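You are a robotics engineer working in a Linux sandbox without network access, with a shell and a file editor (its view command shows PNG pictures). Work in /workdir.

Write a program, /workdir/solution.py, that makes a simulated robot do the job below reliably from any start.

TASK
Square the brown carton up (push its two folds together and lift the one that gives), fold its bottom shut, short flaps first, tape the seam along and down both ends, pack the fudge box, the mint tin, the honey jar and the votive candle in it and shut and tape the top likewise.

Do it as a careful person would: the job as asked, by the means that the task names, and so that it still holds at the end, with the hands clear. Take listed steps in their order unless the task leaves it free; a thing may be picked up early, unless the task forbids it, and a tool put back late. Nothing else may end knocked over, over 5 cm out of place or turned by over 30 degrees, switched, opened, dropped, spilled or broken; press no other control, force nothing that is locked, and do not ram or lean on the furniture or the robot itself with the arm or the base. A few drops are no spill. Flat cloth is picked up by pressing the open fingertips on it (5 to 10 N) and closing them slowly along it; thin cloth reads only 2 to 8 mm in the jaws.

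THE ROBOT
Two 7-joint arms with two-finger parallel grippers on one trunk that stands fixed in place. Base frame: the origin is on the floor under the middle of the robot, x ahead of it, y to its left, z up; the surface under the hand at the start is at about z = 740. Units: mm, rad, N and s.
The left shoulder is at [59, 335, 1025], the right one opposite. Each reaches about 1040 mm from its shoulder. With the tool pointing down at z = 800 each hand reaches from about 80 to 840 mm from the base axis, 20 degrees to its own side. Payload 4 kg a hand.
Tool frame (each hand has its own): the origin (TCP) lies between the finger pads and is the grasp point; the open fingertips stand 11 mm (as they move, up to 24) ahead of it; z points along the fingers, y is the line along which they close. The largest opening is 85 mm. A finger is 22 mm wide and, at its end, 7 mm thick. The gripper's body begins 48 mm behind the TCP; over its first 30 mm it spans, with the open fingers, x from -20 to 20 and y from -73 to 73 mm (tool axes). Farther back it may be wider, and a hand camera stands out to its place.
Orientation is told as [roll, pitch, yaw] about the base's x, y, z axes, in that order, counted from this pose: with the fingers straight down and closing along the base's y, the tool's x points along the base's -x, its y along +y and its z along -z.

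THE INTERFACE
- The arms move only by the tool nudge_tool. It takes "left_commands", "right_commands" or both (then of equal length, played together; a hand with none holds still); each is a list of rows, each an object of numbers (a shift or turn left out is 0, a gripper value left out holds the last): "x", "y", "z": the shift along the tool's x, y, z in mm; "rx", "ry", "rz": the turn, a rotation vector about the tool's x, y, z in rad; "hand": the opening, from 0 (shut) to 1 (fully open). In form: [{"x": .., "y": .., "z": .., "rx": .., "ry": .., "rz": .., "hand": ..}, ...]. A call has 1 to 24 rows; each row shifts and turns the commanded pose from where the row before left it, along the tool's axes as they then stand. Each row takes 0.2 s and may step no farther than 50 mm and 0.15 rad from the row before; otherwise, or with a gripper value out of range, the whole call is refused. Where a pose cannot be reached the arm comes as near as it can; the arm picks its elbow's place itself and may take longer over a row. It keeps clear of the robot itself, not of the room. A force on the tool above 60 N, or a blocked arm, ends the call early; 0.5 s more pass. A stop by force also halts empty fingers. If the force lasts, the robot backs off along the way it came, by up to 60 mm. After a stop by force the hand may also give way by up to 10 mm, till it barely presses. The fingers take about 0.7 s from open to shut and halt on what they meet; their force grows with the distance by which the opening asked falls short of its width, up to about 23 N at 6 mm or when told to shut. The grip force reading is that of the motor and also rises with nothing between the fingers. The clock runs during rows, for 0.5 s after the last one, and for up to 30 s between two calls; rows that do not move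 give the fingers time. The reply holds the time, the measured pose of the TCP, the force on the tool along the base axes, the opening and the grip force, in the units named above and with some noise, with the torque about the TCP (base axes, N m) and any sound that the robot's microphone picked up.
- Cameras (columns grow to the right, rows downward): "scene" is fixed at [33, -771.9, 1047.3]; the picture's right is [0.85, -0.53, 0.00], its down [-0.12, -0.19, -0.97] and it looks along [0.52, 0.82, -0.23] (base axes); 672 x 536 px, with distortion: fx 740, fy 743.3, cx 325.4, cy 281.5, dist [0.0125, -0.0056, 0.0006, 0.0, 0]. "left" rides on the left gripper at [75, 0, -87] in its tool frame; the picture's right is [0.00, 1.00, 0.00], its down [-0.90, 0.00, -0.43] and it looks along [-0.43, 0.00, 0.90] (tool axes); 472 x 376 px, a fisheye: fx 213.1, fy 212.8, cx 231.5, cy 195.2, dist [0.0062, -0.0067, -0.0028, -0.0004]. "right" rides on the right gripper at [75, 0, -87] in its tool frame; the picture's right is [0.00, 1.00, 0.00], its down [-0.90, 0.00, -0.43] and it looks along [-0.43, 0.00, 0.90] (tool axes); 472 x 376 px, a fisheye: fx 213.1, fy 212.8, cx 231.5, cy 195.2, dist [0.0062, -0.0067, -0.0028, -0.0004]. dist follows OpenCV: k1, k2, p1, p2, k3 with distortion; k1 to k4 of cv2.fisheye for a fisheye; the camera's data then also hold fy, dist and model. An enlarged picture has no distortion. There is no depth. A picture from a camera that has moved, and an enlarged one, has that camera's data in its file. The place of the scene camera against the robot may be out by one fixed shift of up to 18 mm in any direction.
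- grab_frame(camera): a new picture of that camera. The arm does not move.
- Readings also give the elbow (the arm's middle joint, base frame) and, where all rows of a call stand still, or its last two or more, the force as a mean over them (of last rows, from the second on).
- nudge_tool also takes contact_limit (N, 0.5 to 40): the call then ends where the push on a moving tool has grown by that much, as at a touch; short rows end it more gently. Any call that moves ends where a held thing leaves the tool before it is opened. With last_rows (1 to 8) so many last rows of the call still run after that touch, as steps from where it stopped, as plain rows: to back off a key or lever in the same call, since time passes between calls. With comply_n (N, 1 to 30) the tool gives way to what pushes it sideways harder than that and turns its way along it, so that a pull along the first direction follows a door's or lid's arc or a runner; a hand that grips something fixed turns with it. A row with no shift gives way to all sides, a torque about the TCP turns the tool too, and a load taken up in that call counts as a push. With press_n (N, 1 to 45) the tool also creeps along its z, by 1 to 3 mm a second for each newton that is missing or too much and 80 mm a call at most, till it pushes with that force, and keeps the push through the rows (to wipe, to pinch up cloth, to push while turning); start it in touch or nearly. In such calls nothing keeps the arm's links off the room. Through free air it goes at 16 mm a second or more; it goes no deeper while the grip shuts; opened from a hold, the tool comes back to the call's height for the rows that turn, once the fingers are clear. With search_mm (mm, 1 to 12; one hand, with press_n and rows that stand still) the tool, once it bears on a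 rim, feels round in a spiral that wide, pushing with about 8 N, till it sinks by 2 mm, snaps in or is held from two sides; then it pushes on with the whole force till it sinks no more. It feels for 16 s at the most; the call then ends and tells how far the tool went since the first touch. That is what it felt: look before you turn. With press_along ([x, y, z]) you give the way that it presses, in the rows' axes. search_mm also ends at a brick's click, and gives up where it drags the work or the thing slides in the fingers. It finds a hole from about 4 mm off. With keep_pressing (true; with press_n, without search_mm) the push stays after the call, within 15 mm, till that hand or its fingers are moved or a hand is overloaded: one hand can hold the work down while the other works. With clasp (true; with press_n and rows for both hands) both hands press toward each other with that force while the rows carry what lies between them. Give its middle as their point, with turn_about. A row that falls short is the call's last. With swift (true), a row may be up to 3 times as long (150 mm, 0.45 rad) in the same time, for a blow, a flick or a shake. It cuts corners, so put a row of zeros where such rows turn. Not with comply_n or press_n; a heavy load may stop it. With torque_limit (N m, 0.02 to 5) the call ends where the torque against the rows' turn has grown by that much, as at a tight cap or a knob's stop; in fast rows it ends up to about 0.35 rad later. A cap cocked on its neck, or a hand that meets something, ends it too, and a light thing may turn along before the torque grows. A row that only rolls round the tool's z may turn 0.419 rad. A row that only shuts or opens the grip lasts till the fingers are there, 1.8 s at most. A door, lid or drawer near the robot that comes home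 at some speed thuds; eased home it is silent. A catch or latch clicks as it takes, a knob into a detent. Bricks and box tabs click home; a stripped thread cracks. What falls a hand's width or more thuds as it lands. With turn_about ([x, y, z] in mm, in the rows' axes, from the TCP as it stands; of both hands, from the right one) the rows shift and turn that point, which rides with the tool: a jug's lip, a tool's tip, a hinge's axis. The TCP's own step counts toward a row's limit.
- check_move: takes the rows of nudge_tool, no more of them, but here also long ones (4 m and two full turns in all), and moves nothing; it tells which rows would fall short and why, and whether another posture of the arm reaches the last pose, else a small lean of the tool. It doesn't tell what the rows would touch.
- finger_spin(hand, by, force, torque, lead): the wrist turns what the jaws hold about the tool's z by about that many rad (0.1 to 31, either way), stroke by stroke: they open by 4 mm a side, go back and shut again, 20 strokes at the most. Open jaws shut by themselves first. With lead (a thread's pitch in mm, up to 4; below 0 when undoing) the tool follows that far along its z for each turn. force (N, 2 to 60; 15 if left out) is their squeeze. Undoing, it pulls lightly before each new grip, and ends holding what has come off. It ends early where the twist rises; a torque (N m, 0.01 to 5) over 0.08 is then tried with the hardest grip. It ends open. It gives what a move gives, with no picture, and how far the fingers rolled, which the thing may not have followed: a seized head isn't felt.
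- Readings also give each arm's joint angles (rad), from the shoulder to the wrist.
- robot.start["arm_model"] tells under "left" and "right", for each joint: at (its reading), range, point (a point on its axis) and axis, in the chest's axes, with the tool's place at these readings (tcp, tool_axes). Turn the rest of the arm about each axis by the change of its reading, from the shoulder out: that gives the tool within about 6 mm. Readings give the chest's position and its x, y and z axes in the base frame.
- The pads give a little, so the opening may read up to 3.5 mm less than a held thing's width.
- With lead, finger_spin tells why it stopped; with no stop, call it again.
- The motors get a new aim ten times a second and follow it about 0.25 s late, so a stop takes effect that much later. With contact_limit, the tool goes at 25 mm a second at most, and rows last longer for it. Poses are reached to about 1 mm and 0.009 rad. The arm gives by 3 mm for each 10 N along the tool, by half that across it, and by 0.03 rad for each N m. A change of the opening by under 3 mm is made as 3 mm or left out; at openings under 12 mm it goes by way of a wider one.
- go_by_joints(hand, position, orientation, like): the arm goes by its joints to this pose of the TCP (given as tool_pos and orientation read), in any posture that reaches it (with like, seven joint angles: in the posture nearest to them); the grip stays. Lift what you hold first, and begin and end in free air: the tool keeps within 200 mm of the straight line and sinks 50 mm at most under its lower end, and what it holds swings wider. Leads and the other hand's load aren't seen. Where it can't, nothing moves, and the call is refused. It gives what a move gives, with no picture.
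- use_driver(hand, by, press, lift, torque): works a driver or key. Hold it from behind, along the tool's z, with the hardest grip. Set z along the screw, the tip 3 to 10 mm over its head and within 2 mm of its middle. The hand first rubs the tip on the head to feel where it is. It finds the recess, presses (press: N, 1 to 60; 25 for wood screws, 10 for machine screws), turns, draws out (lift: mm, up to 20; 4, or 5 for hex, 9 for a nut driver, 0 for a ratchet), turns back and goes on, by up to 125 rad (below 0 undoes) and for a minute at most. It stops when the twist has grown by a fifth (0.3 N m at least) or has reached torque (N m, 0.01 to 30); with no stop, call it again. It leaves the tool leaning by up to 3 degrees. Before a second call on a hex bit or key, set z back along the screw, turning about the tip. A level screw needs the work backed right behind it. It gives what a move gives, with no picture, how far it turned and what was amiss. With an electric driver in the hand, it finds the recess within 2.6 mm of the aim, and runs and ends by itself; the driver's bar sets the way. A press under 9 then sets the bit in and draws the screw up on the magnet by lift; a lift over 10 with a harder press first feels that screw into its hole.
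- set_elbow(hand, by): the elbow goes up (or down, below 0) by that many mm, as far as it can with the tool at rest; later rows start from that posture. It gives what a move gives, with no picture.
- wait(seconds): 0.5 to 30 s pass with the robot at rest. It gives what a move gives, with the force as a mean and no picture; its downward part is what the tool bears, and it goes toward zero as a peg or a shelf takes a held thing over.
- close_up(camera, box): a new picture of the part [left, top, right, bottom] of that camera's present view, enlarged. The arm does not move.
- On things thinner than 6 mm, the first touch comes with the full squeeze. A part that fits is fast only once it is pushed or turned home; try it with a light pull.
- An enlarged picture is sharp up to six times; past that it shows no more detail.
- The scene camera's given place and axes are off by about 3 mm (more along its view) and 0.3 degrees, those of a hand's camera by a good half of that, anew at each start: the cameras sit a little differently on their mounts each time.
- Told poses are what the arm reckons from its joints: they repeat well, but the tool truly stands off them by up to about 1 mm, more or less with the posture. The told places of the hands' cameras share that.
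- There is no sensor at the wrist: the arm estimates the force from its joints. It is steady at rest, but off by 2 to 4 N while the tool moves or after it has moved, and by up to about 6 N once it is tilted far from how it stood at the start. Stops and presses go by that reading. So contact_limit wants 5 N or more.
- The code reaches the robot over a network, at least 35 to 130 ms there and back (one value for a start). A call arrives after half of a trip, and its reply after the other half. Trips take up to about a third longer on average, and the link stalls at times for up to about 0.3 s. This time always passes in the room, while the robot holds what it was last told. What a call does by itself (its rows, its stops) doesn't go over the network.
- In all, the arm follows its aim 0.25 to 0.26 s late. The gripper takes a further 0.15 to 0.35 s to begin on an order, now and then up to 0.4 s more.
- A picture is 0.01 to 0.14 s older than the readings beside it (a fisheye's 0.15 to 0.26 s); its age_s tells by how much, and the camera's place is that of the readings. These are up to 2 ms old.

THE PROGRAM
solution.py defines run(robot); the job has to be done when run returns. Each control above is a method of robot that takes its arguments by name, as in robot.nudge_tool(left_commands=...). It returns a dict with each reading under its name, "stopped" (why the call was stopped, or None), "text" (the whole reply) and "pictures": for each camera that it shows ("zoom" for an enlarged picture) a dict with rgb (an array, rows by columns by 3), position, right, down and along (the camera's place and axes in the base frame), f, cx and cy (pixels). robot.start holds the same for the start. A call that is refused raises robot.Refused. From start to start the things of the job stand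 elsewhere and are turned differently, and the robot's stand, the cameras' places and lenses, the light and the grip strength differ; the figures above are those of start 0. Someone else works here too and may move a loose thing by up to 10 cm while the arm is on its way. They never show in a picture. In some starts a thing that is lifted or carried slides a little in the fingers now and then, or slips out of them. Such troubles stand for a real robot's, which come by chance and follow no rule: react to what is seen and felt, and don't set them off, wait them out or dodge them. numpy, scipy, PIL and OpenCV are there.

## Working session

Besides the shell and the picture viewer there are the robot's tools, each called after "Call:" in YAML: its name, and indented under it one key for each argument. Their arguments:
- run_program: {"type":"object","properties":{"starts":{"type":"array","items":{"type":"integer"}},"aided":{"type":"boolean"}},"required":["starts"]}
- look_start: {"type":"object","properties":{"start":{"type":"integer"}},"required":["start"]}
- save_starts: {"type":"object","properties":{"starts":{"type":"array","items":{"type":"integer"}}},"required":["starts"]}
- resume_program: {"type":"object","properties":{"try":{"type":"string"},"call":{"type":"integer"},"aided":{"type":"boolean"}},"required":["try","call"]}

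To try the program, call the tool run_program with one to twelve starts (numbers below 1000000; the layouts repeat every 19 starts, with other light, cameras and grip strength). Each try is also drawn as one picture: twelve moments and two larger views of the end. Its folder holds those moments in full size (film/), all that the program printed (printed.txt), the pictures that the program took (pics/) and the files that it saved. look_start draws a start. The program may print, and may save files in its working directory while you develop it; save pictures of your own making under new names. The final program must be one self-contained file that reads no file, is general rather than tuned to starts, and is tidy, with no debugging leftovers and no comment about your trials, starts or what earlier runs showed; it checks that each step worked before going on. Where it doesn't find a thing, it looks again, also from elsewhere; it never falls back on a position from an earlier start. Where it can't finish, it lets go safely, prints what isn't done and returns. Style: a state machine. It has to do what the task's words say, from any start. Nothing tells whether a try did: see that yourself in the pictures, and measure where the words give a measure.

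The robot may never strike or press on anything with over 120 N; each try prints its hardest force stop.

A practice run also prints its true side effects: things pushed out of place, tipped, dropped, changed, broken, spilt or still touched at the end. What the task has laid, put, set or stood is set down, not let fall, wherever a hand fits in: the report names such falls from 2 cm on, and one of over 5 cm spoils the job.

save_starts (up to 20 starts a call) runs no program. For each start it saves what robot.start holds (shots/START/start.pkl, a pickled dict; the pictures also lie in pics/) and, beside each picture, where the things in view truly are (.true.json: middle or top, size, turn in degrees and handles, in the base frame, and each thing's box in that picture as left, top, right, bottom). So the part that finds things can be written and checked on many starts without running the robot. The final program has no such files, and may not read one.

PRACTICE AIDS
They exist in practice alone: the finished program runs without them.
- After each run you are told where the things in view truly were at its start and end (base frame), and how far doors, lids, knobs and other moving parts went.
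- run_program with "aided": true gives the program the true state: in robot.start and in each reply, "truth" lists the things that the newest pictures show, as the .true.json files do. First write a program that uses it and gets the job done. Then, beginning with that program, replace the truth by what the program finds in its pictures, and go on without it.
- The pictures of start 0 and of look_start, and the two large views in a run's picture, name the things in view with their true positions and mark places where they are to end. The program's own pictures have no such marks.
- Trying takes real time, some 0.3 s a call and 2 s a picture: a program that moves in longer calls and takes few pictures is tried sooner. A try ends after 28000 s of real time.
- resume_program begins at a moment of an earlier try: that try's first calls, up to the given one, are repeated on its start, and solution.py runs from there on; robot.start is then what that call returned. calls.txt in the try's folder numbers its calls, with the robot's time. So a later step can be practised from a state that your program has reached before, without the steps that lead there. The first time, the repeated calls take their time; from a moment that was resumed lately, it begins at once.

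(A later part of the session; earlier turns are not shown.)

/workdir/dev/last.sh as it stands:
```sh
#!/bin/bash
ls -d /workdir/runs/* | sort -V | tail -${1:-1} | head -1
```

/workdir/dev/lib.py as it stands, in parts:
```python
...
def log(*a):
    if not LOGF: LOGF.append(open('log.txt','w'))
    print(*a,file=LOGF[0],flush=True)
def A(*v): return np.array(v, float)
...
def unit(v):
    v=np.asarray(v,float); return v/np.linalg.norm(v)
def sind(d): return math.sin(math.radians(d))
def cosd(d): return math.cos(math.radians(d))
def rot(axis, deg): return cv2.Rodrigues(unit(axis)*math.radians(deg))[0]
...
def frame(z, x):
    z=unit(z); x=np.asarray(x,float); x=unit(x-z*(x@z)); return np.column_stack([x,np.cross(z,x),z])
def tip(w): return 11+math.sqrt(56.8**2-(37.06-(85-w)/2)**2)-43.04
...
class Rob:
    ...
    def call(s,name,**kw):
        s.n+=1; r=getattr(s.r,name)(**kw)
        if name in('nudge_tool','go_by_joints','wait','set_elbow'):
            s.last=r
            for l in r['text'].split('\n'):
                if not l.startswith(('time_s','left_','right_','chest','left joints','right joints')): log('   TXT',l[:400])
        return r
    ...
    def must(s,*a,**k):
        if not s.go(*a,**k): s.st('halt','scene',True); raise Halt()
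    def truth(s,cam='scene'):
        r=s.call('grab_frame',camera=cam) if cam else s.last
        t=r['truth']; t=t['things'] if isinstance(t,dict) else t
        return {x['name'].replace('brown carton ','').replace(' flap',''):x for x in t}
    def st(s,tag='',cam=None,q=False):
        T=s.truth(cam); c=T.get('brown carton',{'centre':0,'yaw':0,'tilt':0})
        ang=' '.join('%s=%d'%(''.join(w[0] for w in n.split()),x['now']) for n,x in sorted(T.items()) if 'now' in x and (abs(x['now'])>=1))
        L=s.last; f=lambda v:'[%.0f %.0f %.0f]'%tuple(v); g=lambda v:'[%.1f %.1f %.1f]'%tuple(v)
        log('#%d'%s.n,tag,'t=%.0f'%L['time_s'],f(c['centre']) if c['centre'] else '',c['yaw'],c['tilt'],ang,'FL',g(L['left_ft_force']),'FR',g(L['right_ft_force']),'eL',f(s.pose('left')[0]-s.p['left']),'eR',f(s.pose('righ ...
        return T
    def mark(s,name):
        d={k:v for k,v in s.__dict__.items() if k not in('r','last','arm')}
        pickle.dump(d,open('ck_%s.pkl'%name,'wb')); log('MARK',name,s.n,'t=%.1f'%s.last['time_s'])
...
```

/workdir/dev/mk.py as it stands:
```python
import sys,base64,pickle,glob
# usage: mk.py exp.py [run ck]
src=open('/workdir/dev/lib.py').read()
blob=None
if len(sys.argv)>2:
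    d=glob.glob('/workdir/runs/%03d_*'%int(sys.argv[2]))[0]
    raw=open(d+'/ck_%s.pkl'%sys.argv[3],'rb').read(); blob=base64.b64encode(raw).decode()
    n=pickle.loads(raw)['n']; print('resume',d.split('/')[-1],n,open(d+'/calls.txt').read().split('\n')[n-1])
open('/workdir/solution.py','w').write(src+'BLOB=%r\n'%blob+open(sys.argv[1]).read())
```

```bash
cd /workdir; cat > dev/e2.py <<'E'
def main(b):
    eu,ev,o=b.eu,b.ev,b.o
    P=lambda u,v,z:o+eu*u+ev*v+Z*z
    T=b.truth(None)
    h=np.array(T['left bottom']['pivot'])
    def F(a,r=50,extra=0):
        R=rot(eu,-15)@frame(-Z,eu)
        d=-eu*cosd(a)-Z*sind(a); n=Z*cosd(a)-eu*sind(a)
        c=h+d*r+n*(3.5+extra)
        return (c-R[:,2]*tip(0)-eu*10,R,0)
    b.must(left=[F(0,55,35),F(0,55,10)]); b.st('over',q=True)
    def arc(a0,a1):
        b.must(left=[F(a,55) for a in np.linspace(a0,a1,int(abs(a1-a0)/12)+2)[1:]]); b.st('a %d'%a1)
    arc(0,60); arc(60,80); arc(80,92); b.st('pic','scene'); arc(92,10)
    b.must(left=[F(10,50,60)]); b.st('free')
    b.must(right=[(b.p['right']+Z*5+ev*8,None),(b.p['right']+Z*15+ev*15,None),(b.p['right']+Z*40,None)],step=8); T=b.st('released','scene')
    b.mark('locked')
    c=(np.array(T['brown carton']['centre'])+T['back wall']['centre'])/2; log(c)
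    Rl=frame(-ev,-eu); Rr=frame(ev,-eu)
    def C(c,gap,Q=np.eye(3)):
        return [(c+Q@(s*ev*(78+gap+tip(0))),Q@R,0) for s,R in ((1,Rl),(-1,Rr))]
    hi=C(c+Z*170,60); lo=C(c,25)
    b.must(left=[hi[0],lo[0]],right=[hi[1],lo[1]]); b.st('beside','scene',q=True)
    def both(ws,**k): b.must(left=[w[0] for w in ws],right=[w[1] for w in ws],**k)
    both([C(c,3),C(c,-4)],step=8); b.st('clasp')
    b.mark('clasp')
    both([C(c+Z*35,-4)],step=20); b.st('lift')
    both([C(c+Z*(35+40*sind(2*a))+Z*a/9-X*a/3,-4,rot(Z,-4*a/90)@rot(ev,a)) for a in np.linspace(0,90,13)[1:]]); T=b.st('turned','scene',q=True)
    c2=c-X*30; c2[2]=740+125.5; Q=rot(Z,-4)@rot(ev,90)
    both([C(c2,-4,Q)],step=10); b.st('down')
    both([C(c2,5,Q),C(c2,30,Q)],step=10); T=b.st('released','scene')
    for k,x in T.items():
        if 'pivot' in x: log(k,x['centre'],x['pivot'])
    b.mark('stood')
E
python3 dev/mk.py dev/e2.py 16 held
```

```text
resume 016_start0 12 12 24.2 s grab_frame
```

Call:
resume_program:
  try: "016_start0"
  call: 12
  aided: true

```text
start 0: the program ran to its end; ended at 51 s after 19 calls; force stops 0; side effects: none; picture: runs/017_start0/film.png
truly, at the start (base frame, mm): brown carton middle [431.0, -118.0, 742.0], turned -86.0 degrees; fudge box middle [534.0, 71.0, 755.0], turned -25.0 degrees; brown carton inside top [386.0, -121.0, 818.0], turned -86.0 degrees; mint tin middle [408.0, 101.0, 752.0], turned 139.0 degrees; honey jar middle [459.0, 184.0, 761.0], turned -97.0 degrees; votive candle middle [539.0, 175.0, 759.0], turned -90.0 degrees; brown carton back top flap middle [530.0, -261.0, 751.0], turned to 0.0 degrees (shut 90.0, open 0.0); brown carton back wall middle [442.0, -268.0, 751.0], turned to 178.0 degrees (shut 90.0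, open 0.0); brown carton right top flap middle [529.0, -296.0, 744.0], turned to -0.0 degrees (shut 90.0, open 0.0); brown carton right wall middle [444.0, -303.0, 744.0], turned to 2.0 degrees (shut 90.0, open 0.0); brown carton front top flap middle [519.0, -112.0, 742.0], turned to 0.0 degrees (shut 90.0, open 0.0); brown carton left top flap middle [513.0, -77.0, 748.0], turned to 0.0 degrees (shut 90.0, open 0.0); brown carton left wall middle [428.0, -83.0, 748.0], turned to 2.0 degrees (shut 90.0, open 0.0); brown carton back bottom flap middle [353.0, -274.0, 751.0], turned to 0.0 degrees (shut 90.0, open 0.0); brown carton right bottom flap middle [360.0, -309.0, 744.0], turned to -0.0 degrees (shut 90.0, open 0.0); brown carton front bottom flap middle [342.0, -125.0, 742.0], turned to 0.0 degrees (shut 90.0, open 0.0)
truly, at the end (base frame, mm): brown carton middle [407.0, -96.0, 866.0], turned -172.0 degrees; fudge box middle [534.0, 71.0, 755.0], turned -25.0 degrees; brown carton inside top [418.0, -172.0, 911.0], turned -172.0 degrees; mint tin middle [408.0, 101.0, 752.0], turned 139.0 degrees; honey jar middle [459.0, 184.0, 761.0], turned -97.0 degrees; votive candle middle [539.0, 175.0, 759.0], turned -90.0 degrees; brown carton back wall middle [407.0, -250.0, 866.0], turned to 98.4 degrees (shut 90.0, open 0.0); brown carton front bottom flap middle [407.0, -93.0, 955.0], turned to -4.4 degrees (shut 90.0, open 0.0); brown carton back top flap middle [407.0, -250.0, 778.0], turned to 0.0 degrees (shut 90.0, open 0.0); brown carton front top flap middle [407.0, -97.0, 778.0], turned to 0.4 degrees (shut 90.0, open 0.0); brown carton back bottom flap middle [407.0, -250.0, 955.0], turned to 0.0 degrees (shut 90.0, open 0.0); brown carton right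 wall middle [296.0, -189.0, 866.0], turned to 81.6 degrees (shut 90.0, open 0.0); brown carton left wall middle [518.0, -157.0, 866.0], turned to 81.6 degrees (shut 90.0, open 0.0); brown carton left bottom flap middle [492.0, -157.0, 942.0], turned to 41.9 degrees (shut 90.0, open 0.0); brown carton right top flap middle [297.0, -189.0, 782.0], turned to 0.6 degrees (shut 90.0, open 0.0); brown carton right bottom flap middle [296.0, -189.0, 951.0], turned to 0.0 degrees (shut 90.0, open 0.0)
truly, parts that move: brown carton back top flap turns from 90 (shut) to 0 (open) degrees: 0 at the start, 0 to 0 on the way, 0 at the end; brown carton back wall turns from 90 (shut) to 0 (open) degrees: 178 at the start, 89.4 to 178 on the way, 98.4 at the end; brown carton right top flap turns from 90 (shut) to 0 (open) degrees: -0 at the start, -0 to 0.6 on the way, 0.6 at the end; brown carton right wall turns from 90 (shut) to 0 (open) degrees: 2 at the start, 2 to 90.6 on the way, 81.6 at the end; brown carton front top flap turns from 90 (shut) to 0 (open) degrees: 0 at the start, 0 to 0.4 on the way, 0.4 at the end; brown carton left top flap turns from 90 (shut) to 0 (open) degrees: 0 at the start, 0 to 0 on the way, 0 at the end; brown carton left wall turns from 90 (shut) to 0 (open) degrees: 2 at the start, 2 to 90.6 on the way, 81.6 at the end; brown carton back bottom flap turns from 90 (shut) to 0 (open) degrees: 0 at the start, 0 to 0 on the way, 0 at the end
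```

```bash
cd /workdir; cat $(dev/last.sh)/log.txt
```

```text
#13 over t=27 [431 -109 854] 108.0 91 bw=89 lw=90 rw=90 FL [-0.7 1.2 0.4] FR [-2.2 -0.8 24.6] eL [-0 -0 0] eR [1 1 10] g 0/18 0/14 [ 1.08  0.52  0.08  1.34 -0.18  1.06 -1.02] [-0.33  0.33 -0.33  1.76 -0.37  1.12 -1.31]
#14 a 60 t=29 [432 -109 854] 120.0 91 bw=89 lb=54 lw=90 rw=90 FL [-2.6 1.3 2.5] FR [-1.4 -0.6 24.5] eL [-1 -1 2] eR [1 1 10] g 0/18 0/13
#15 a 80 t=30 [432 -109 854] 127.0 91 bw=89 lb=74 lw=90 rw=90 FL [-3.3 1.3 0.9] FR [-0.6 0.5 23.7] eL [-2 -1 1] eR [1 1 10] g 0/14 0/14
#16 a 92 t=31 [432 -109 854] 130.0 91 bw=89 lb=85 lw=90 rw=90 FL [-2.8 -0.2 -0.9] FR [-0.3 0.6 23.6] eL [-2 -1 0] eR [2 1 10] g 0/13 0/13
#17 pic t=31 [432 -109 854] 130.0 91 bw=89 lb=86 lw=90 rw=90 FL [-2.8 -0.2 -0.9] FR [-0.3 0.6 23.6] eL [-2 -1 0] eR [2 1 10] g 0/13 0/13
#18 a 10 t=33 [432 -109 854] 105.0 91 bw=89 lb=42 lw=90 rw=90 FL [0.7 1.2 0.0] FR [-2.9 -0.5 24.0] eL [1 -0 1] eR [0 1 10] g 0/19 0/13
#19 free t=34 [432 -109 854] 106.0 91 bw=89 lb=42 lw=90 rw=90 FL [1.1 1.4 -0.3] FR [-2.8 -0.5 24.2] eL [1 -0 1] eR [0 1 10] g 0/18 0/13
#21 released t=36 [433 -95 852] -87.0 81 bw=98 fb=-4 lb=42 lw=81 rw=81 FL [1.6 1.7 0.4] FR [0.5 -0.4 0.4] eL [1 -1 1] eR [0 -1 -1] g 0/19 0/18
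MARK locked 21 t=36.2
[ 436.5 -172.   852.5]
#24 beside t=43 [433 -95 852] -87.0 81 bw=98 fb=-4 lb=42 lw=81 rw=81 FL [0.6 3.3 -0.5] FR [1.3 -1.4 3.1] eL [1 -1 1] eR [0 1 -2] g 0/19 0/18 [ 0.18  1.24 -0.01  2.05 -1.82  1.6  -1.43] [-0.72  1.28 -0.18  1.57 -0.82  1.64 -1.9 ]
#25 clasp t=44 [434 -97 852] -87.0 81 bw=98 fb=-4 lb=42 lw=81 rw=81 FL [-1.8 15.7 -0.3] FR [2.8 -12.5 5.5] eL [1 4 0] eR [2 -5 -1] g 0/13 0/18
MARK clasp 25 t=44.3
#26 lift t=45 [434 -97 886] -87.0 82 bw=98 fb=-4 lb=42 lw=81 rw=81 FL [-0.9 13.3 -3.1] FR [4.1 -11.6 -0.5] eL [1 4 -0] eR [2 -5 -2] g 0/13 0/19
#28 turned t=48 [407 -96 896] -172.0 89 bw=98 fb=-4 lb=41 lw=81 rw=81 FL [2.4 14.3 -1.9] FR [1.1 -12.2 1.0] eL [3 4 0] eR [0 -5 -2] g 0/14 0/18 [ 0.1   1.13 -0.2   2.09 -1.78  1.4  -3.04] [-0.33  1.17  0.44  1.87 -1.07  1.99 -3.06]
#29 down t=50 [408 -96 866] -172.0 90 bw=98 fb=-4 lb=41 lw=81 rw=81 FL [2.8 14.7 2.7] FR [-0.3 -11.3 3.1] eL [3 4 3] eR [0 -5 -1] g 0/19 0/18
#31 released t=51 [407 -96 866] -172.0 90 bw=98 fb=-4 lb=41 lw=81 rw=81 FL [0.6 3.5 -1.6] FR [2.1 -0.2 0.4] eL [1 -1 1] eR [-0 0 -1] g 0/19 0/18
back wall [407.0, -250.0, 866.0] [298.0, -264.0, 866.0]
front bottom [407.0, -93.0, 955.0] [407.0, -96.0, 917.0]
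back top [407.0, -250.0, 778.0] [407.0, -250.0, 816.0]
front top [407.0, -97.0, 778.0] [407.0, -96.0, 816.0]
back bottom [407.0, -250.0, 955.0] [407.0, -250.0, 917.0]
right wall [296.0, -189.0, 866.0] [298.0, -114.0, 866.0]
left wall [518.0, -157.0, 866.0] [516.0, -232.0, 866.0]
left bottom [492.0, -157.0, 942.0] [518.0, -158.0, 913.0]
right top [297.0, -189.0, 782.0] [296.0, -189.0, 820.0]
right bottom [296.0, -189.0, 951.0] [296.0, -189.0, 913.0]
MARK stood 31 t=51.2
```

```bash
cd /workdir; cat > dev/e2.py <<'E'
def main(b):
    T=b.truth(None)
    hf=np.array(T['left bottom']['pivot']); hn=np.array(T['right bottom']['pivot'])
    c=(hf+hn)/2; e1=unit(hf-hn); e2=np.cross(Z,e1); b.c,b.e1,b.e2=c,e1,e2
    def F(s,a,r=50,extra=0):
        inw=-s*e1
        R=rot(e1,-s*5)@frame(-Z,-inw)
        d=Z*cosd(a)+inw*sind(a); n=-inw*cosd(a)+Z*sind(a)
        p=c-inw*110+d*r+n*(3.5+extra)-inw*10*np.clip((90-a)/12,-1,1)
        return (p-R[:,2]*tip(0),R,0)
    up=lambda w,z:(w[0]+Z*z,w[1],w[2])
    b.must(left=[(b.p['left']+Z*170+Y*30,None)],right=[(b.p['right']+Z*170-Y*30,None)])
    b.must(left=[up(F(1,0,50,15),70),F(1,0,50,15)],right=[up(F(-1,0,50,15),70),F(-1,0,50,15)]); b.st('at','scene',q=True)
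    def arc(a0,a1,lag=0):
        aa=np.linspace(a0,a1,int(abs(a1-a0)/12)+2)[1:]
        b.must(left=[F(1,a) for a in aa],right=[F(-1,a) for a in aa]); b.st('a %d'%a1)
    b.mark('short')
    arc(0,30); arc(30,60); arc(60,90); arc(90,120); b.st('pic','scene'); arc(120,50); arc(50,135); arc(135,150); b.st('pic','scene',q=True); arc(150,165); arc(165,50)
    b.must(left=[up(F(1,50),80)],right=[up(F(-1,50),80)]); b.st('up','scene')
    b.mark('bent')
E
python3 dev/mk.py dev/e2.py 17 stood
```

```text
resume 017_start0 31 31 51.2 s grab_frame
```

Call:
resume_program:
  try: "017_start0"
  call: 31
  aided: true

```text
start 0: the program ran to its end; ended at 52 s after 2 calls; force stops 0; side effects: none; picture: runs/018_start0/film.png
truly, at the start (base frame, mm): brown carton middle [431.0, -118.0, 742.0], turned -86.0 degrees; fudge box middle [534.0, 71.0, 755.0], turned -25.0 degrees; brown carton inside top [386.0, -121.0, 818.0], turned -86.0 degrees; mint tin middle [408.0, 101.0, 752.0], turned 139.0 degrees; honey jar middle [459.0, 184.0, 761.0], turned -97.0 degrees; votive candle middle [539.0, 175.0, 759.0], turned -90.0 degrees; brown carton back top flap middle [530.0, -261.0, 751.0], turned to 0.0 degrees (shut 90.0, open 0.0); brown carton back wall middle [442.0, -268.0, 751.0], turned to 178.0 degrees (shut 90.0, open 0.0); brown carton right top flap middle [529.0, -296.0, 744.0], turned to -0.0 degrees (shut 90.0, open 0.0); brown carton right wall middle [444.0, -303.0, 744.0], turned to 2.0 degrees (shut 90.0, open 0.0); brown carton front top flap middle [519.0, -112.0, 742.0], turned to 0.0 degrees (shut 90.0, open 0.0); brown carton left top flap middle [513.0, -77.0, 748.0], turned to 0.0 degrees (shut 90.0, open 0.0);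 brown carton left wall middle [428.0, -83.0, 748.0], turned to 2.0 degrees (shut 90.0, open 0.0); brown carton back bottom flap middle [353.0, -274.0, 751.0], turned to 0.0 degrees (shut 90.0, open 0.0); brown carton right bottom flap middle [360.0, -309.0, 744.0], turned to -0.0 degrees (shut 90.0, open 0.0); brown carton front bottom flap middle [342.0, -125.0, 742.0], turned to 0.0 degrees (shut 90.0, open 0.0)
truly, at the end (base frame, mm): brown carton middle [407.0, -96.0, 866.0], turned -172.0 degrees; fudge box middle [534.0, 71.0, 755.0], turned -25.0 degrees; mint tin middle [408.0, 101.0, 752.0], turned 139.0 degrees; honey jar middle [459.0, 184.0, 761.0], turned -97.0 degrees; votive candle middle [539.0, 175.0, 759.0], turned -90.0 degrees; brown carton back wall middle [407.0, -250.0, 866.0], turned to 98.4 degrees (shut 90.0, open 0.0); brown carton front bottom flap middle [407.0, -93.0, 955.0], turned to -4.4 degrees (shut 90.0, open 0.0); brown carton back bottom flap middle [407.0, -250.0, 955.0], turned to 0.0 degrees (shut 90.0, open 0.0); brown carton back top flap middle [407.0, -250.0, 778.0], turned to 0.0 degrees (shut 90.0, open 0.0); brown carton front top flap middle [407.0, -97.0, 778.0], turned to 0.4 degrees (shut 90.0, open 0.0); brown carton left bottom flap middle [492.0, -157.0, 942.0], turned to 41.9 degrees (shut 90.0, open 0.0); brown carton right wall middle [296.0, -189.0, 866.0], turned to 81.6 degrees (shut 90.0, open 0.0); brown carton right bottom flap middle [296.0, -189.0, 951.0], turned to 0.0 degrees (shut 90.0, open 0.0); brown carton left wall middle [518.0, -157.0, 866.0], turned to 81.6 degrees (shut 90.0, open 0.0); brown carton right top flap middle [297.0, -189.0, 782.0], turned to 0.6 degrees (shut 90.0, open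 0.0); brown carton left top flap middle [518.0, -157.0, 782.0], turned to 0.0 degrees (shut 90.0, open 0.0)
truly, parts that move: brown carton back top flap turns from 90 (shut) to 0 (open) degrees: 0 at the start, 0 to 0 on the way, 0 at the end; brown carton back wall turns from 90 (shut) to 0 (open) degrees: 178 at the start, 89.4 to 178 on the way, 98.4 at the end; brown carton right top flap turns from 90 (shut) to 0 (open) degrees: -0 at the start, -0 to 0.6 on the way, 0.6 at the end; brown carton right wall turns from 90 (shut) to 0 (open) degrees: 2 at the start, 2 to 90.6 on the way, 81.6 at the end; brown carton front top flap turns from 90 (shut) to 0 (open) degrees: 0 at the start, 0 to 0.4 on the way, 0.4 at the end; brown carton left top flap turns from 90 (shut) to 0 (open) degrees: 0 at the start, 0 to 0 on the way, 0 at the end; brown carton left wall turns from 90 (shut) to 0 (open) degrees: 2 at the start, 2 to 90.6 on the way, 81.6 at the end; brown carton back bottom flap turns from 90 (shut) to 0 (open) degrees: 0 at the start, 0 to 0 on the way, 0 at the end
```

```bash
cd /workdir; cat $(dev/last.sh)/log.txt
```

```text
   TXT right hand out of reach, approached as far as the arm can: row 1 (row 1: joint 6, 7 at its end (1 is at the shoulder); short by 11.0 mm and 0.0 rad)
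SHORT [array([ 0.04,  1.09, -0.15,  2.13, -1.69,  1.44, -3.05]), array([-0.37,  1.19,  0.48,  1.8 , -1.03,  2.05, -3.06])]
#33 halt t=52 [407 -96 866] -172.0 90 bw=98 fb=-4 lb=41 lw=81 rw=81 FL [-0.1 3.3 -2.1] FR [3.8 -1.4 0.2] eL [0 0 0] eR [0 0 0] g 0/18 0/18 [ 0.04  1.09 -0.15  2.13 -1.69  1.44 -3.05] [-0.37  1.19  0.48  1.8  -1.03  2.05 -3.06]
HALT
```

```bash
cd /workdir; python3 - <<'E'
s=open('dev/e2.py').read()
s=s.replace("""b.must(left=[(b.p['left']+Z*170+Y*30,None)],right=[(b.p['right']+Z*170-Y*30,None)])""","""b.must(left=[(b.p['left']+Y*10,frame(-Y-Z*.3,Z-X*.6)),(b.p['left']+Z*170+Y*10,frame(-Y-Z,Z-X))],right=[(b.p['right']-Y*10,frame(Y-Z*.3,Z-X*.6)),(b.p['right']+Z*170-Y*10,frame(Y-Z,Z-X))]); b.st('up',q=True)""")
open('dev/e2.py','w').write(s)
E
python3 dev/mk.py dev/e2.py 17 stood
```

```text
resume 017_start0 31 31 51.2 s grab_frame
```

Call:
resume_program:
  try: "017_start0"
  call: 31
  aided: true

```text
start 0: the program crashed; ended at 51 s after 0 calls; force stops 0; side effects: none; picture: runs/019_start0/film.png
truly, at the start (base frame, mm): brown carton middle [431.0, -118.0, 742.0], turned -86.0 degrees; fudge box middle [534.0, 71.0, 755.0], turned -25.0 degrees; brown carton inside top [386.0, -121.0, 818.0], turned -86.0 degrees; mint tin middle [408.0, 101.0, 752.0], turned 139.0 degrees; honey jar middle [459.0, 184.0, 761.0], turned -97.0 degrees; votive candle middle [539.0, 175.0, 759.0], turned -90.0 degrees; brown carton back top flap middle [530.0, -261.0, 751.0], turned to 0.0 degrees (shut 90.0, open 0.0); brown carton back wall middle [442.0, -268.0, 751.0], turned to 178.0 degrees (shut 90.0, open 0.0); brown carton right top flap middle [529.0, -296.0, 744.0], turned to -0.0 degrees (shut 90.0, open 0.0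); brown carton right wall middle [444.0, -303.0, 744.0], turned to 2.0 degrees (shut 90.0, open 0.0); brown carton front top flap middle [519.0, -112.0, 742.0], turned to 0.0 degrees (shut 90.0, open 0.0); brown carton left top flap middle [513.0, -77.0, 748.0], turned to 0.0 degrees (shut 90.0, open 0.0); brown carton left wall middle [428.0, -83.0, 748.0], turned to 2.0 degrees (shut 90.0, open 0.0); brown carton back bottom flap middle [353.0, -274.0, 751.0], turned to 0.0 degrees (shut 90.0, open 0.0); brown carton right bottom flap middle [360.0, -309.0, 744.0], turned to -0.0 degrees (shut 90.0, open 0.0); brown carton front bottom flap middle [342.0, -125.0, 742.0], turned to 0.0 degrees (shut 90.0, open 0.0)
truly, at the end (base frame, mm): brown carton middle [407.0, -96.0, 866.0], turned -172.0 degrees; fudge box middle [534.0, 71.0, 755.0], turned -25.0 degrees; mint tin middle [408.0, 101.0, 752.0], turned 139.0 degrees; brown carton back wall middle [407.0, -250.0, 866.0], turned to 98.4 degrees (shut 90.0, open 0.0); brown carton front bottom flap middle [407.0, -93.0, 955.0], turned to -4.4 degrees (shut 90.0, open 0.0); brown carton back top flap middle [407.0, -250.0, 778.0], turned to 0.0 degrees (shut 90.0, open 0.0); brown carton front top flap middle [407.0, -97.0, 778.0], turned to 0.4 degrees (shut 90.0, open 0.0); brown carton back bottom flap middle [407.0, -250.0, 955.0], turned to 0.0 degrees (shut 90.0, open 0.0); brown carton right wall middle [296.0, -189.0, 866.0], turned to 81.6 degrees (shut 90.0, open 0.0); brown carton left wall middle [518.0, -157.0, 866.0], turned to 81.6 degrees (shut 90.0, open 0.0); brown carton right top flap middle [297.0, -189.0, 782.0], turned to 0.6 degrees (shut 90.0, open 0.0); brown carton right bottom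 flap middle [296.0, -189.0, 951.0], turned to 0.0 degrees (shut 90.0, open 0.0); brown carton left top flap middle [518.0, -157.0, 782.0], turned to 0.0 degrees (shut 90.0, open 0.0); green tape gun middle [527.0, -513.0, 769.0], turned 36.0 degrees; leaflet middle [821.0, -63.0, 873.0], turned -97.0 degrees
truly, parts that move: brown carton back top flap turns from 90 (shut) to 0 (open) degrees: 0 at the start, 0 to 0 on the way, 0 at the end; brown carton back wall turns from 90 (shut) to 0 (open) degrees: 178 at the start, 98.4 to 178 on the way, 98.4 at the end; brown carton right top flap turns from 90 (shut) to 0 (open) degrees: -0 at the start, -0 to 0.6 on the way, 0.6 at the end; brown carton right wall turns from 90 (shut) to 0 (open) degrees: 2 at the start, 2 to 81.6 on the way, 81.6 at the end; brown carton front top flap turns from 90 (shut) to 0 (open) degrees: 0 at the start, 0 to 0.4 on the way, 0.4 at the end; brown carton left top flap turns from 90 (shut) to 0 (open) degrees: 0 at the start, 0 to 0 on the way, 0 at the end; brown carton left wall turns from 90 (shut) to 0 (open) degrees: 2 at the start, 2 to 81.6 on the way, 81.6 at the end; brown carton back bottom flap turns from 90 (shut) to 0 (open) degrees: 0 at the start, 0 to 0 on the way, 0 at the end
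Traceback (most recent call last):
  File "solution.py", line 145, in run
    try: main(b)
         ~~~~^^^
  File "solution.py", line 150, in main
    hf=np.array(T['left bottom']['pivot']); hn=np.array(T['right bottom']['pivot'])
                ~^^^^^^^^^^^^^^^
KeyError: 'left bottom'
```

```bash
cd /workdir; cat $(dev/last.sh)/log.txt
```

```text
cat: /workdir/runs/019_start0/log.txt: No such file or directory
```

```bash
cd /workdir; python3 - <<'E'
s=open('dev/e2.py').read()
s=s.replace("""    T=b.truth(None)
    hf=np.array(T['left bottom']['pivot']); hn=np.array(T['right bottom']['pivot'])""","""    hf=A(518,-157.5,913); hn=A(296,-189,913)""")
open('dev/e2.py','w').write(s)
E
python3 dev/mk.py dev/e2.py 17 stood
```

```text
resume 017_start0 31 31 51.2 s grab_frame
```

Call:
resume_program:
  try: "017_start0"
  call: 31
  aided: true

```text
start 0: the program ran to its end; ended at 79 s after 7 calls; force stops 0; side effects: none; picture: runs/020_start0/film.png
truly, at the start (base frame, mm): brown carton middle [431.0, -118.0, 742.0], turned -86.0 degrees; fudge box middle [534.0, 71.0, 755.0], turned -25.0 degrees; brown carton inside top [386.0, -121.0, 818.0], turned -86.0 degrees; mint tin middle [408.0, 101.0, 752.0], turned 139.0 degrees; honey jar middle [459.0, 184.0, 761.0], turned -97.0 degrees; votive candle middle [539.0, 175.0, 759.0], turned -90.0 degrees; brown carton back top flap middle [530.0, -261.0, 751.0], turned to 0.0 degrees (shut 90.0, open 0.0); brown carton back wall middle [442.0, -268.0, 751.0], turned to 178.0 degrees (shut 90.0, open 0.0); brown carton right top flap middle [529.0, -296.0, 744.0], turned to -0.0 degrees (shut 90.0, open 0.0); brown carton right wall middle [444.0, -303.0, 744.0], turned to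 2.0 degrees (shut 90.0, open 0.0); brown carton front top flap middle [519.0, -112.0, 742.0], turned to 0.0 degrees (shut 90.0, open 0.0); brown carton left top flap middle [513.0, -77.0, 748.0], turned to 0.0 degrees (shut 90.0, open 0.0); brown carton left wall middle [428.0, -83.0, 748.0], turned to 2.0 degrees (shut 90.0, open 0.0); brown carton back bottom flap middle [353.0, -274.0, 751.0], turned to 0.0 degrees (shut 90.0, open 0.0); brown carton right bottom flap middle [360.0, -309.0, 744.0], turned to -0.0 degrees (shut 90.0, open 0.0); brown carton front bottom flap middle [342.0, -125.0, 742.0], turned to 0.0 degrees (shut 90.0, open 0.0)
truly, at the end (base frame, mm): brown carton middle [407.0, -96.0, 866.0], turned -172.0 degrees; fudge box middle [534.0, 71.0, 755.0], turned -25.0 degrees; mint tin middle [408.0, 101.0, 752.0], turned 139.0 degrees; honey jar middle [459.0, 184.0, 761.0], turned -97.0 degrees; votive candle middle [539.0, 175.0, 759.0], turned -90.0 degrees; brown carton right bottom flap middle [296.0, -189.0, 951.0], turned to 0.0 degrees (shut 90.0, open 0.0); brown carton left bottom flap middle [492.0, -157.0, 942.0], turned to 41.9 degrees (shut 90.0, open 0.0); brown carton front bottom flap middle [407.0, -93.0, 955.0], turned to -4.4 degrees (shut 90.0, open 0.0); brown carton back bottom flap middle [407.0, -250.0, 955.0], turned to 0.0 degrees (shut 90.0, open 0.0); brown carton left wall middle [518.0, -157.0, 866.0], turned to 81.6 degrees (shut 90.0, open 0.0); brown carton right wall middle [296.0, -189.0, 866.0], turned to 81.6 degrees (shut 90.0, open 0.0); brown carton back wall middle [407.0, -250.0, 866.0], turned to 98.4 degrees (shut 90.0, open 0.0); brown carton left top flap middle [518.0, -157.0, 782.0], turned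 to 0.0 degrees (shut 90.0, open 0.0); brown carton right top flap middle [297.0, -189.0, 782.0], turned to 0.6 degrees (shut 90.0, open 0.0); brown carton front top flap middle [407.0, -97.0, 778.0], turned to 0.4 degrees (shut 90.0, open 0.0); brown carton back top flap middle [407.0, -250.0, 778.0], turned to 0.0 degrees (shut 90.0, open 0.0)
truly, parts that move: brown carton back top flap turns from 90 (shut) to 0 (open) degrees: 0 at the start, 0 to 0 on the way, 0 at the end; brown carton back wall turns from 90 (shut) to 0 (open) degrees: 178 at the start, 98.4 to 178 on the way, 98.4 at the end; brown carton right top flap turns from 90 (shut) to 0 (open) degrees: -0 at the start, -0 to 0.6 on the way, 0.6 at the end; brown carton right wall turns from 90 (shut) to 0 (open) degrees: 2 at the start, 2 to 81.6 on the way, 81.6 at the end; brown carton front top flap turns from 90 (shut) to 0 (open) degrees: 0 at the start, 0 to 0.4 on the way, 0.4 at the end; brown carton left top flap turns from 90 (shut) to 0 (open) degrees: 0 at the start, 0 to 0 on the way, 0 at the end; brown carton left wall turns from 90 (shut) to 0 (open) degrees: 2 at the start, 2 to 81.6 on the way, 81.6 at the end; brown carton back bottom flap turns from 90 (shut) to 0 (open) degrees: 0 at the start, 0 to 0 on the way, 0 at the end
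```

```bash
cd /workdir; cat $(dev/last.sh)/log.txt
```

```text
#34 up t=63 [407 -96 866] -172.0 90 bw=98 fb=-4 lw=81 rw=81 FL [-0.4 2.3 -1.9] FR [-0.2 0.3 -0.1] eL [0 -0 1] eR [0 -0 -1] g 0/19 0/18 [ 0.4   0.27  0.02  1.89 -0.98  0.91  2.75] [-0.1   0.36  0.58  1.82 -0.76  1.62 -2.85]
   TXT left hand out of reach, approached as far as the arm can: row 1 (row 1: joint 4 at its end (1 is at the shoulder); short by 6.0 mm and 0.052 rad)
SHORT [array([ 0.74,  1.08, -0.72,  0.06,  0.63,  1.93, -0.89]), array([ 0.46, -0.16,  0.01,  1.97, -0.09,  1.3 ,  2.85])]
#38 halt t=78 [407 -96 866] -172.0 90 bw=98 fb=-4 lw=81 rw=81 FL [0.3 1.1 -0.1] FR [1.6 -0.7 2.2] eL [0 0 0] eR [0 0 0] g 0/18 0/18 [ 0.74  1.08 -0.72  0.06  0.63  1.93 -0.89] [ 0.46 -0.16  0.01  1.97 -0.09  1.3   2.85]
HALT
```

```bash
cd /workdir; python3 - <<'E'
s=open('dev/e2.py').read()
s=s.replace("R=rot(e1,-s*5)@frame(-Z,-inw)","R=rot(e1,-14 if s>0 else 4)@frame(-Z,-inw)")
s=s.replace("p=c-inw*110+","p=c-e2*(12 if s>0 else 0)-inw*110+")
s=s.replace("left=[up(F(1,0,50,15),70),F(1,0,50,15)]","left=[up(F(1,20,50,10),35),F(1,20,50,10)]")
s=s.replace("left=[F(1,a) for a in aa]","left=[F(1,max(a,20)) for a in aa]")
s=s.replace("up(F(1,50),80)","up(F(1,50),50)")
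open('dev/e2.py','w').write(s)
E
python3 dev/mk.py dev/e2.py 17 stood
```

```text
resume 017_start0 31 31 51.2 s grab_frame
```

Call:
resume_program:
  try: "017_start0"
  call: 31
  aided: true

```text
start 0: the program ran to its end; ended at 89 s after 20 calls; force stops 0; side effects: none; picture: runs/021_start0/film.png
truly, at the start (base frame, mm): brown carton middle [431.0, -118.0, 742.0], turned -86.0 degrees; fudge box middle [534.0, 71.0, 755.0], turned -25.0 degrees; brown carton inside top [386.0, -121.0, 818.0], turned -86.0 degrees; mint tin middle [408.0, 101.0, 752.0], turned 139.0 degrees; honey jar middle [459.0, 184.0, 761.0], turned -97.0 degrees; votive candle middle [539.0, 175.0, 759.0], turned -90.0 degrees; brown carton back top flap middle [530.0, -261.0, 751.0], turned to 0.0 degrees (shut 90.0, open 0.0); brown carton back wall middle [442.0, -268.0, 751.0], turned to 178.0 degrees (shut 90.0, open 0.0); brown carton right top flap middle [529.0, -296.0, 744.0], turned to -0.0 degrees (shut 90.0, open 0.0); brown carton right wall middle [444.0, -303.0, 744.0], turned to 2.0 degrees (shut 90.0, open 0.0); brown carton front top flap middle [519.0, -112.0, 742.0], turned to 0.0 degrees (shut 90.0, open 0.0); brown carton left top flap middle [513.0, -77.0, 748.0], turned to 0.0 degrees (shut 90.0, open 0.0); brown carton left wall middle [428.0, -83.0, 748.0], turned to 2.0 degrees (shut 90.0, open 0.0); brown carton back bottom flap middle [353.0, -274.0, 751.0], turned to 0.0 degrees (shut 90.0, open 0.0); brown carton right bottom flap middle [360.0, -309.0, 744.0], turned to -0.0 degrees (shut 90.0, open 0.0); brown carton front bottom flap middle [342.0, -125.0, 742.0], turned to 0.0 degrees (shut 90.0, open 0.0)
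truly, at the end (base frame, mm): brown carton middle [401.0, -96.0, 866.0], turned -173.0 degrees; fudge box middle [534.0, 71.0, 755.0], turned -25.0 degrees; mint tin middle [408.0, 101.0, 752.0], turned 139.0 degrees; honey jar middle [459.0, 184.0, 761.0], turned -97.0 degrees; votive candle middle [539.0, 175.0, 759.0], turned -90.0 degrees; brown carton left bottom flap middle [481.0, -161.0, 903.0], turned to 105.6 degrees (shut 90.0, open 0.0); brown carton back bottom flap middle [414.0, -250.0, 955.0], turned to -1.4 degrees (shut 90.0, open 0.0); brown carton front bottom flap middle [400.0, -95.0, 955.0], turned to -1.4 degrees (shut 90.0, open 0.0); brown carton right bottom flap middle [333.0, -183.0, 902.0], turned to 107.2 degrees (shut 90.0, open 0.0); brown carton left wall middle [518.0, -158.0, 866.0], turned to 87.3 degrees (shut 90.0, open 0.0); brown carton right wall middle [296.0, -187.0, 866.0], turned to 87.3 degrees (shut 90.0, open 0.0); brown carton back wall middle [414.0, -249.0, 866.0], turned to 92.7 degrees (shut 90.0, open 0.0); brown carton left top flap middle [518.0, -158.0, 782.0], turned to 0.0 degrees (shut 90.0, open 0.0); brown carton back top flap middle [414.0, -248.0, 778.0], turned to 0.4 degrees (shut 90.0, open 0.0); brown carton front top flap middle [401.0, -96.0, 778.0], turned to 0.7 degrees (shut 90.0, open 0.0); brown carton right top flap middle [297.0, -186.0, 782.0], turned to 0.6 degrees (shut 90.0, open 0.0)
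truly, parts that move: brown carton back top flap turns from 90 (shut) to 0 (open) degrees: 0 at the start, -0.5 to 0.4 on the way, 0.4 at the end; brown carton back wall turns from 90 (shut) to 0 (open) degrees: 178 at the start, 92.6 to 178 on the way, 92.7 at the end; brown carton right top flap turns from 90 (shut) to 0 (open) degrees: -0 at the start, -0 to 0.6 on the way, 0.6 at the end; brown carton right wall turns from 90 (shut) to 0 (open) degrees: 2 at the start, 2 to 87.4 on the way, 87.3 at the end; brown carton front top flap turns from 90 (shut) to 0 (open) degrees: 0 at the start, 0 to 1.5 on the way, 0.7 at the end; brown carton left top flap turns from 90 (shut) to 0 (open) degrees: 0 at the start, 0 to 0 on the way, 0 at the end; brown carton left wall turns from 90 (shut) to 0 (open) degrees: 2 at the start, 2 to 87.4 on the way, 87.3 at the end; brown carton back bottom flap turns from 90 (shut) to 0 (open) degrees: 0 at the start, -3.5 to 0 on the way, -1.4 at the end
```

```bash
cd /workdir; cat $(dev/last.sh)/log.txt
```

```text
#34 up t=63 [407 -96 866] -172.0 90 bw=98 fb=-4 lw=81 rw=81 FL [-0.4 2.3 -1.9] FR [-0.2 0.3 -0.1] eL [0 -0 1] eR [0 -0 -1] g 0/19 0/18 [ 0.4   0.27  0.02  1.89 -0.98  0.91  2.75] [-0.1   0.36  0.58  1.82 -0.76  1.62 -2.85]
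#38 at t=75 [407 -96 866] -172.0 90 bw=98 fb=-4 lw=81 rw=81 FL [0.8 1.5 0.0] FR [1.0 0.0 -0.1] eL [1 -0 1] eR [0 -0 -1] g 0/19 0/18 [ 0.99  0.85  0.67  0.86 -0.69  1.41 -0.62] [ 0.48 -0.08 -0.    2.15 -0.08  1.06  2.84]
MARK short 38 t=75.1
#39 a 30 t=76 [426 -94 866] -170.0 90 bw=98 fb=-5 lw=81 rb=6 rw=81 FL [5.1 1.1 1.2] FR [-1.6 2.1 0.9] eL [3 1 2] eR [-1 -0 -1] g 0/19 0/18
#40 a 60 t=78 [426 -94 866] -171.0 90 bb=-3 bw=98 fb=-11 lw=81 rb=37 rw=81 FL [7.5 1.2 5.1] FR [-4.6 -1.1 6.3] eL [6 0 7] eR [-1 1 3] g 0/19 0/13
#41 a 90 t=79 [418 -92 866] -171.0 90 bb=-1 bw=92 fb=-1 ft=1 lw=87 rb=86 rw=87 FL [2.4 0.8 2.4] FR [-2.4 1.3 2.8] eL [1 -1 3] eR [-0 0 1] g 0/19 0/18
#42 a 120 t=80 [418 -93 866] -171.0 90 bb=-1 bw=92 fb=-1 lw=87 rb=127 rw=87 FL [1.0 0.9 2.4] FR [2.8 0.5 4.2] eL [-0 -1 2] eR [2 1 2] g 0/19 0/14
#43 pic t=80 [418 -93 866] -171.0 90 bb=-1 bw=92 fb=-1 lw=87 rb=127 rw=87 FL [1.0 0.9 2.4] FR [2.8 0.5 4.2] eL [-0 -1 2] eR [2 1 2] g 0/19 0/14
#44 a 50 t=82 [416 -96 866] -171.0 90 bb=-1 bw=93 fb=-1 lw=86 rb=65 rw=86 FL [0.5 1.5 -0.4] FR [0.1 0.8 0.3] eL [0 -1 0] eR [-0 -0 -0] g 0/19 0/18
#45 a 135 t=84 [414 -94 866] -172.0 90 bb=-1 bw=93 fb=-1 ft=1 lw=87 rb=142 rw=87 FL [-2.2 0.1 2.2] FR [3.4 2.8 3.4] eL [-2 -1 1] eR [3 1 1] g 0/19 0/13
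#46 a 150 t=85 [414 -93 866] -171.0 90 bb=-1 bw=93 fb=-1 lw=86 rb=159 rw=86 FL [-2.5 0.8 1.8] FR [3.1 -0.2 3.3] eL [-1 -1 0] eR [3 1 0] g 0/19 0/13
#47 pic t=85 [414 -93 866] -171.0 90 bb=-1 bw=93 fb=-1 lw=86 rb=159 rw=86 FL [-2.5 0.8 1.8] FR [3.1 -0.2 3.3] eL [-1 -1 0] eR [3 1 0] g 0/19 0/13 [ 1.1   0.85  0.62  1.19 -0.71  1.11 -0.55] [ 0.41  0.22  0.    2.17 -0.1   0.72  2.95]
#48 a 165 t=86 [415 -94 866] -171.0 90 bb=-1 bw=94 fb=-1 lw=85 rb=172 rw=85 FL [-4.4 1.2 0.6] FR [6.2 1.0 3.8] eL [-2 -1 0] eR [4 1 1] g 0/19 0/13
#49 a 50 t=88 [401 -96 866] -173.0 90 bb=-1 bw=92 fb=-1 lw=87 rb=107 rw=87 FL [0.5 1.3 -1.2] FR [0.2 -0.5 0.0] eL [0 -0 1] eR [-0 0 -1] g 0/19 0/18
#51 up t=89 [401 -96 866] -173.0 90 bb=-1 bw=92 fb=-1 lw=87 rb=107 rw=87 FL [1.6 0.9 0.0] FR [2.3 1.0 -0.8] eL [0 -0 1] eR [0 1 -0] g 0/19 0/18
MARK bent 51 t=89.1
```

```bash
cd /workdir; cat > dev/e2.py <<'E'
def main(b):
    c=A(407,-172.5,917); e1=unit(A(222,29,0)); e2=np.cross(Z,e1)
    def F(s,a,r=52,extra=0,c=c):
        inw=-s*e2
        R=rot(e1,-s*(25+a*0.2))@frame(-Z,rot(Z,-s*0)@-inw)
        d=Z*cosd(a)+inw*sind(a); n=-inw*cosd(a)+Z*sind(a)
        p=c-inw*75+d*r+n*(3.5+extra)
        k=np.clip((a-(90-25-a*0.2))/10,-1,1)
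        return (p-R[:,2]*tip(0)-R[:,0]*10*k,R,0)
    up=lambda w,z:(w[0]+Z*z,w[1],w[2])
    b.must(left=[up(F(1,0,52,30),70),F(1,0,52,12)],right=[up(F(-1,0,52,30),70),F(-1,0,52,12)]); b.st('at','scene',q=True)
    def arc(a0,a1):
        aa=np.linspace(a0,a1,int(abs(a1-a0)/12)+2)[1:]
        b.must(left=[F(1,a) for a in aa],right=[F(-1,a) for a in aa]); b.st('a %d'%a1)
    arc(0,30); arc(30,60); arc(60,90); arc(90,98); b.st('pic','scene')
    c2=c+A(20,-90,0)
    b.must(left=[F(1,98,c=c2)],right=[F(-1,98,c=c2)],step=20); b.st('moved',q=True)
    aa=(80,65,50,35)
    b.must(left=[F(1,a,c=c2) for a in aa]+[up(F(1,35,52,20,c2),40)],right=[F(-1,a,c=c2) for a in aa]+[up(F(-1,35,52,20,c2),40)]); T=b.st('rest','scene')
    for k,x in T.items():
        if 'pivot' in x: log(k,x['centre'],x['pivot'])
    b.mark('long')
    gu=A(cosd(36),sind(36),0); gw=np.cross(Z,gu); g0=A(527,-513,769)
    p=g0-gu*45-gw*17+Z*7; R=frame(-Z,gu)
    b.must(right=[(p+Z*200,R,0.6),(p+Z*80,R)]); T=b.st('above','right',q=True); log(T.get('green tape gun'))
    b.must(right=[(p,R)],step=25); b.must(right=[(None,None,0)]); b.call('wait',seconds=0.5); T=b.st('grip','right'); log(T.get('green tape gun'))
    b.must(right=[(p+Z*30,R)],step=10); b.call('wait',seconds=1); T=b.st('lift'); log(T.get('green tape gun'),b.last['right_ft_torque'])
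    b.must(right=[(p+Z*150,R)],step=30); b.call('wait',seconds=3); T=b.st('lift','right'); log(T.get('green tape gun'),b.last['right_ft_torque'])
    b.mark('gun')
E
python3 dev/mk.py dev/e2.py 21 bent
```

```text
resume 021_start0 51 51 89.2 s grab_frame
```

Call:
resume_program:
  try: "021_start0"
  call: 51
  aided: true

```text
start 0: the program ran to its end; ended at 121 s after 22 calls; force stops 0; side effects: favor gun is still touched; picture: runs/022_start0/film.png
truly, at the start (base frame, mm): brown carton middle [431.0, -118.0, 742.0], turned -86.0 degrees; fudge box middle [534.0, 71.0, 755.0], turned -25.0 degrees; brown carton inside top [386.0, -121.0, 818.0], turned -86.0 degrees; mint tin middle [408.0, 101.0, 752.0], turned 139.0 degrees; honey jar middle [459.0, 184.0, 761.0], turned -97.0 degrees; votive candle middle [539.0, 175.0, 759.0], turned -90.0 degrees; brown carton back top flap middle [530.0, -261.0, 751.0], turned to 0.0 degrees (shut 90.0, open 0.0); brown carton back wall middle [442.0, -268.0, 751.0], turned to 178.0 degrees (shut 90.0, open 0.0); brown carton right top flap middle [529.0, -296.0, 744.0], turned to -0.0 degrees (shut 90.0, open 0.0); brown carton right wall middle [444.0, -303.0, 744.0], turned to 2.0 degrees (shut 90.0, open 0.0); brown carton front top flap middle [519.0, -112.0, 742.0], turned to 0.0 degrees (shut 90.0, open 0.0); brown carton left top flap middle [513.0, -77.0, 748.0], turned to 0.0 degrees (shut 90.0, open 0.0); brown carton left wall middle [428.0, -83.0, 748.0], turned to 2.0 degrees (shut 90.0, open 0.0); brown carton back bottom flap middle [353.0, -274.0, 751.0], turned to 0.0 degrees (shut 90.0, open 0.0); brown carton right bottom flap middle [360.0, -309.0, 744.0],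 turned to -0.0 degrees (shut 90.0, open 0.0); brown carton front bottom flap middle [342.0, -125.0, 742.0], turned to 0.0 degrees (shut 90.0, open 0.0)
truly, at the end (base frame, mm): brown carton middle [418.0, -153.0, 866.0], turned -174.0 degrees; fudge box middle [534.0, 71.0, 755.0], turned -25.0 degrees; mint tin middle [408.0, 101.0, 752.0], turned 139.0 degrees; honey jar middle [459.0, 184.0, 761.0], turned -97.0 degrees; green tape gun middle [525.0, -513.0, 886.0], turned 36.0 degrees; brown carton front bottom flap middle [421.0, -182.0, 942.0], turned to 48.4 degrees (shut 90.0, open 0.0); brown carton back bottom flap middle [425.0, -278.0, 942.0], turned to 48.4 degrees (shut 90.0, open 0.0); brown carton right bottom flap middle [350.0, -239.0, 912.0], turned to 91.8 degrees (shut 90.0, open 0.0); brown carton right wall middle [312.0, -242.0, 866.0], turned to 87.4 degrees (shut 90.0, open 0.0); brown carton left wall middle [534.0, -218.0, 866.0], turned to 87.4 degrees (shut 90.0, open 0.0); brown carton back wall middle [428.0, -306.0, 866.0], turned to 92.6 degrees (shut 90.0, open 0.0); brown carton front top flap middle [418.0, -152.0, 778.0], turned to -1.2 degrees (shut 90.0, open 0.0); brown carton right top flap middle [311.0, -242.0, 781.0], turned to -1.4 degrees (shut 90.0, open 0.0); brown carton left top flap middle [533.0, -218.0, 781.0], turned to 1.3 degrees (shut 90.0, open 0.0); brown carton back top flap middle [428.0, -302.0, 778.0], turned to 5.8 degrees (shut 90.0, open 0.0)
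truly, parts that move: brown carton back top flap turns from 90 (shut) to 0 (open) degrees: 0 at the start, -0.5 to 14 on the way, 5.8 at the end; brown carton back wall turns from 90 (shut) to 0 (open) degrees: 178 at the start, 92.6 to 178 on the way, 92.6 at the end; brown carton right top flap turns from 90 (shut) to 0 (open) degrees: -0 at the start, -1.9 to 0.6 on the way, -1.4 at the end; brown carton right wall turns from 90 (shut) to 0 (open) degrees: 2 at the start, 2 to 87.4 on the way, 87.4 at the end; brown carton front top flap turns from 90 (shut) to 0 (open) degrees: 0 at the start, -1.4 to 1.6 on the way, -1.2 at the end; brown carton left top flap turns from 90 (shut) to 0 (open) degrees: 0 at the start, 0 to 2.4 on the way, 1.3 at the end; brown carton left wall turns from 90 (shut) to 0 (open) degrees: 2 at the start, 2 to 87.4 on the way, 87.4 at the end; brown carton back bottom flap turns from 90 (shut) to 0 (open) degrees: 0 at the start, -3.5 to 90.7 on the way, 48.4 at the end
```

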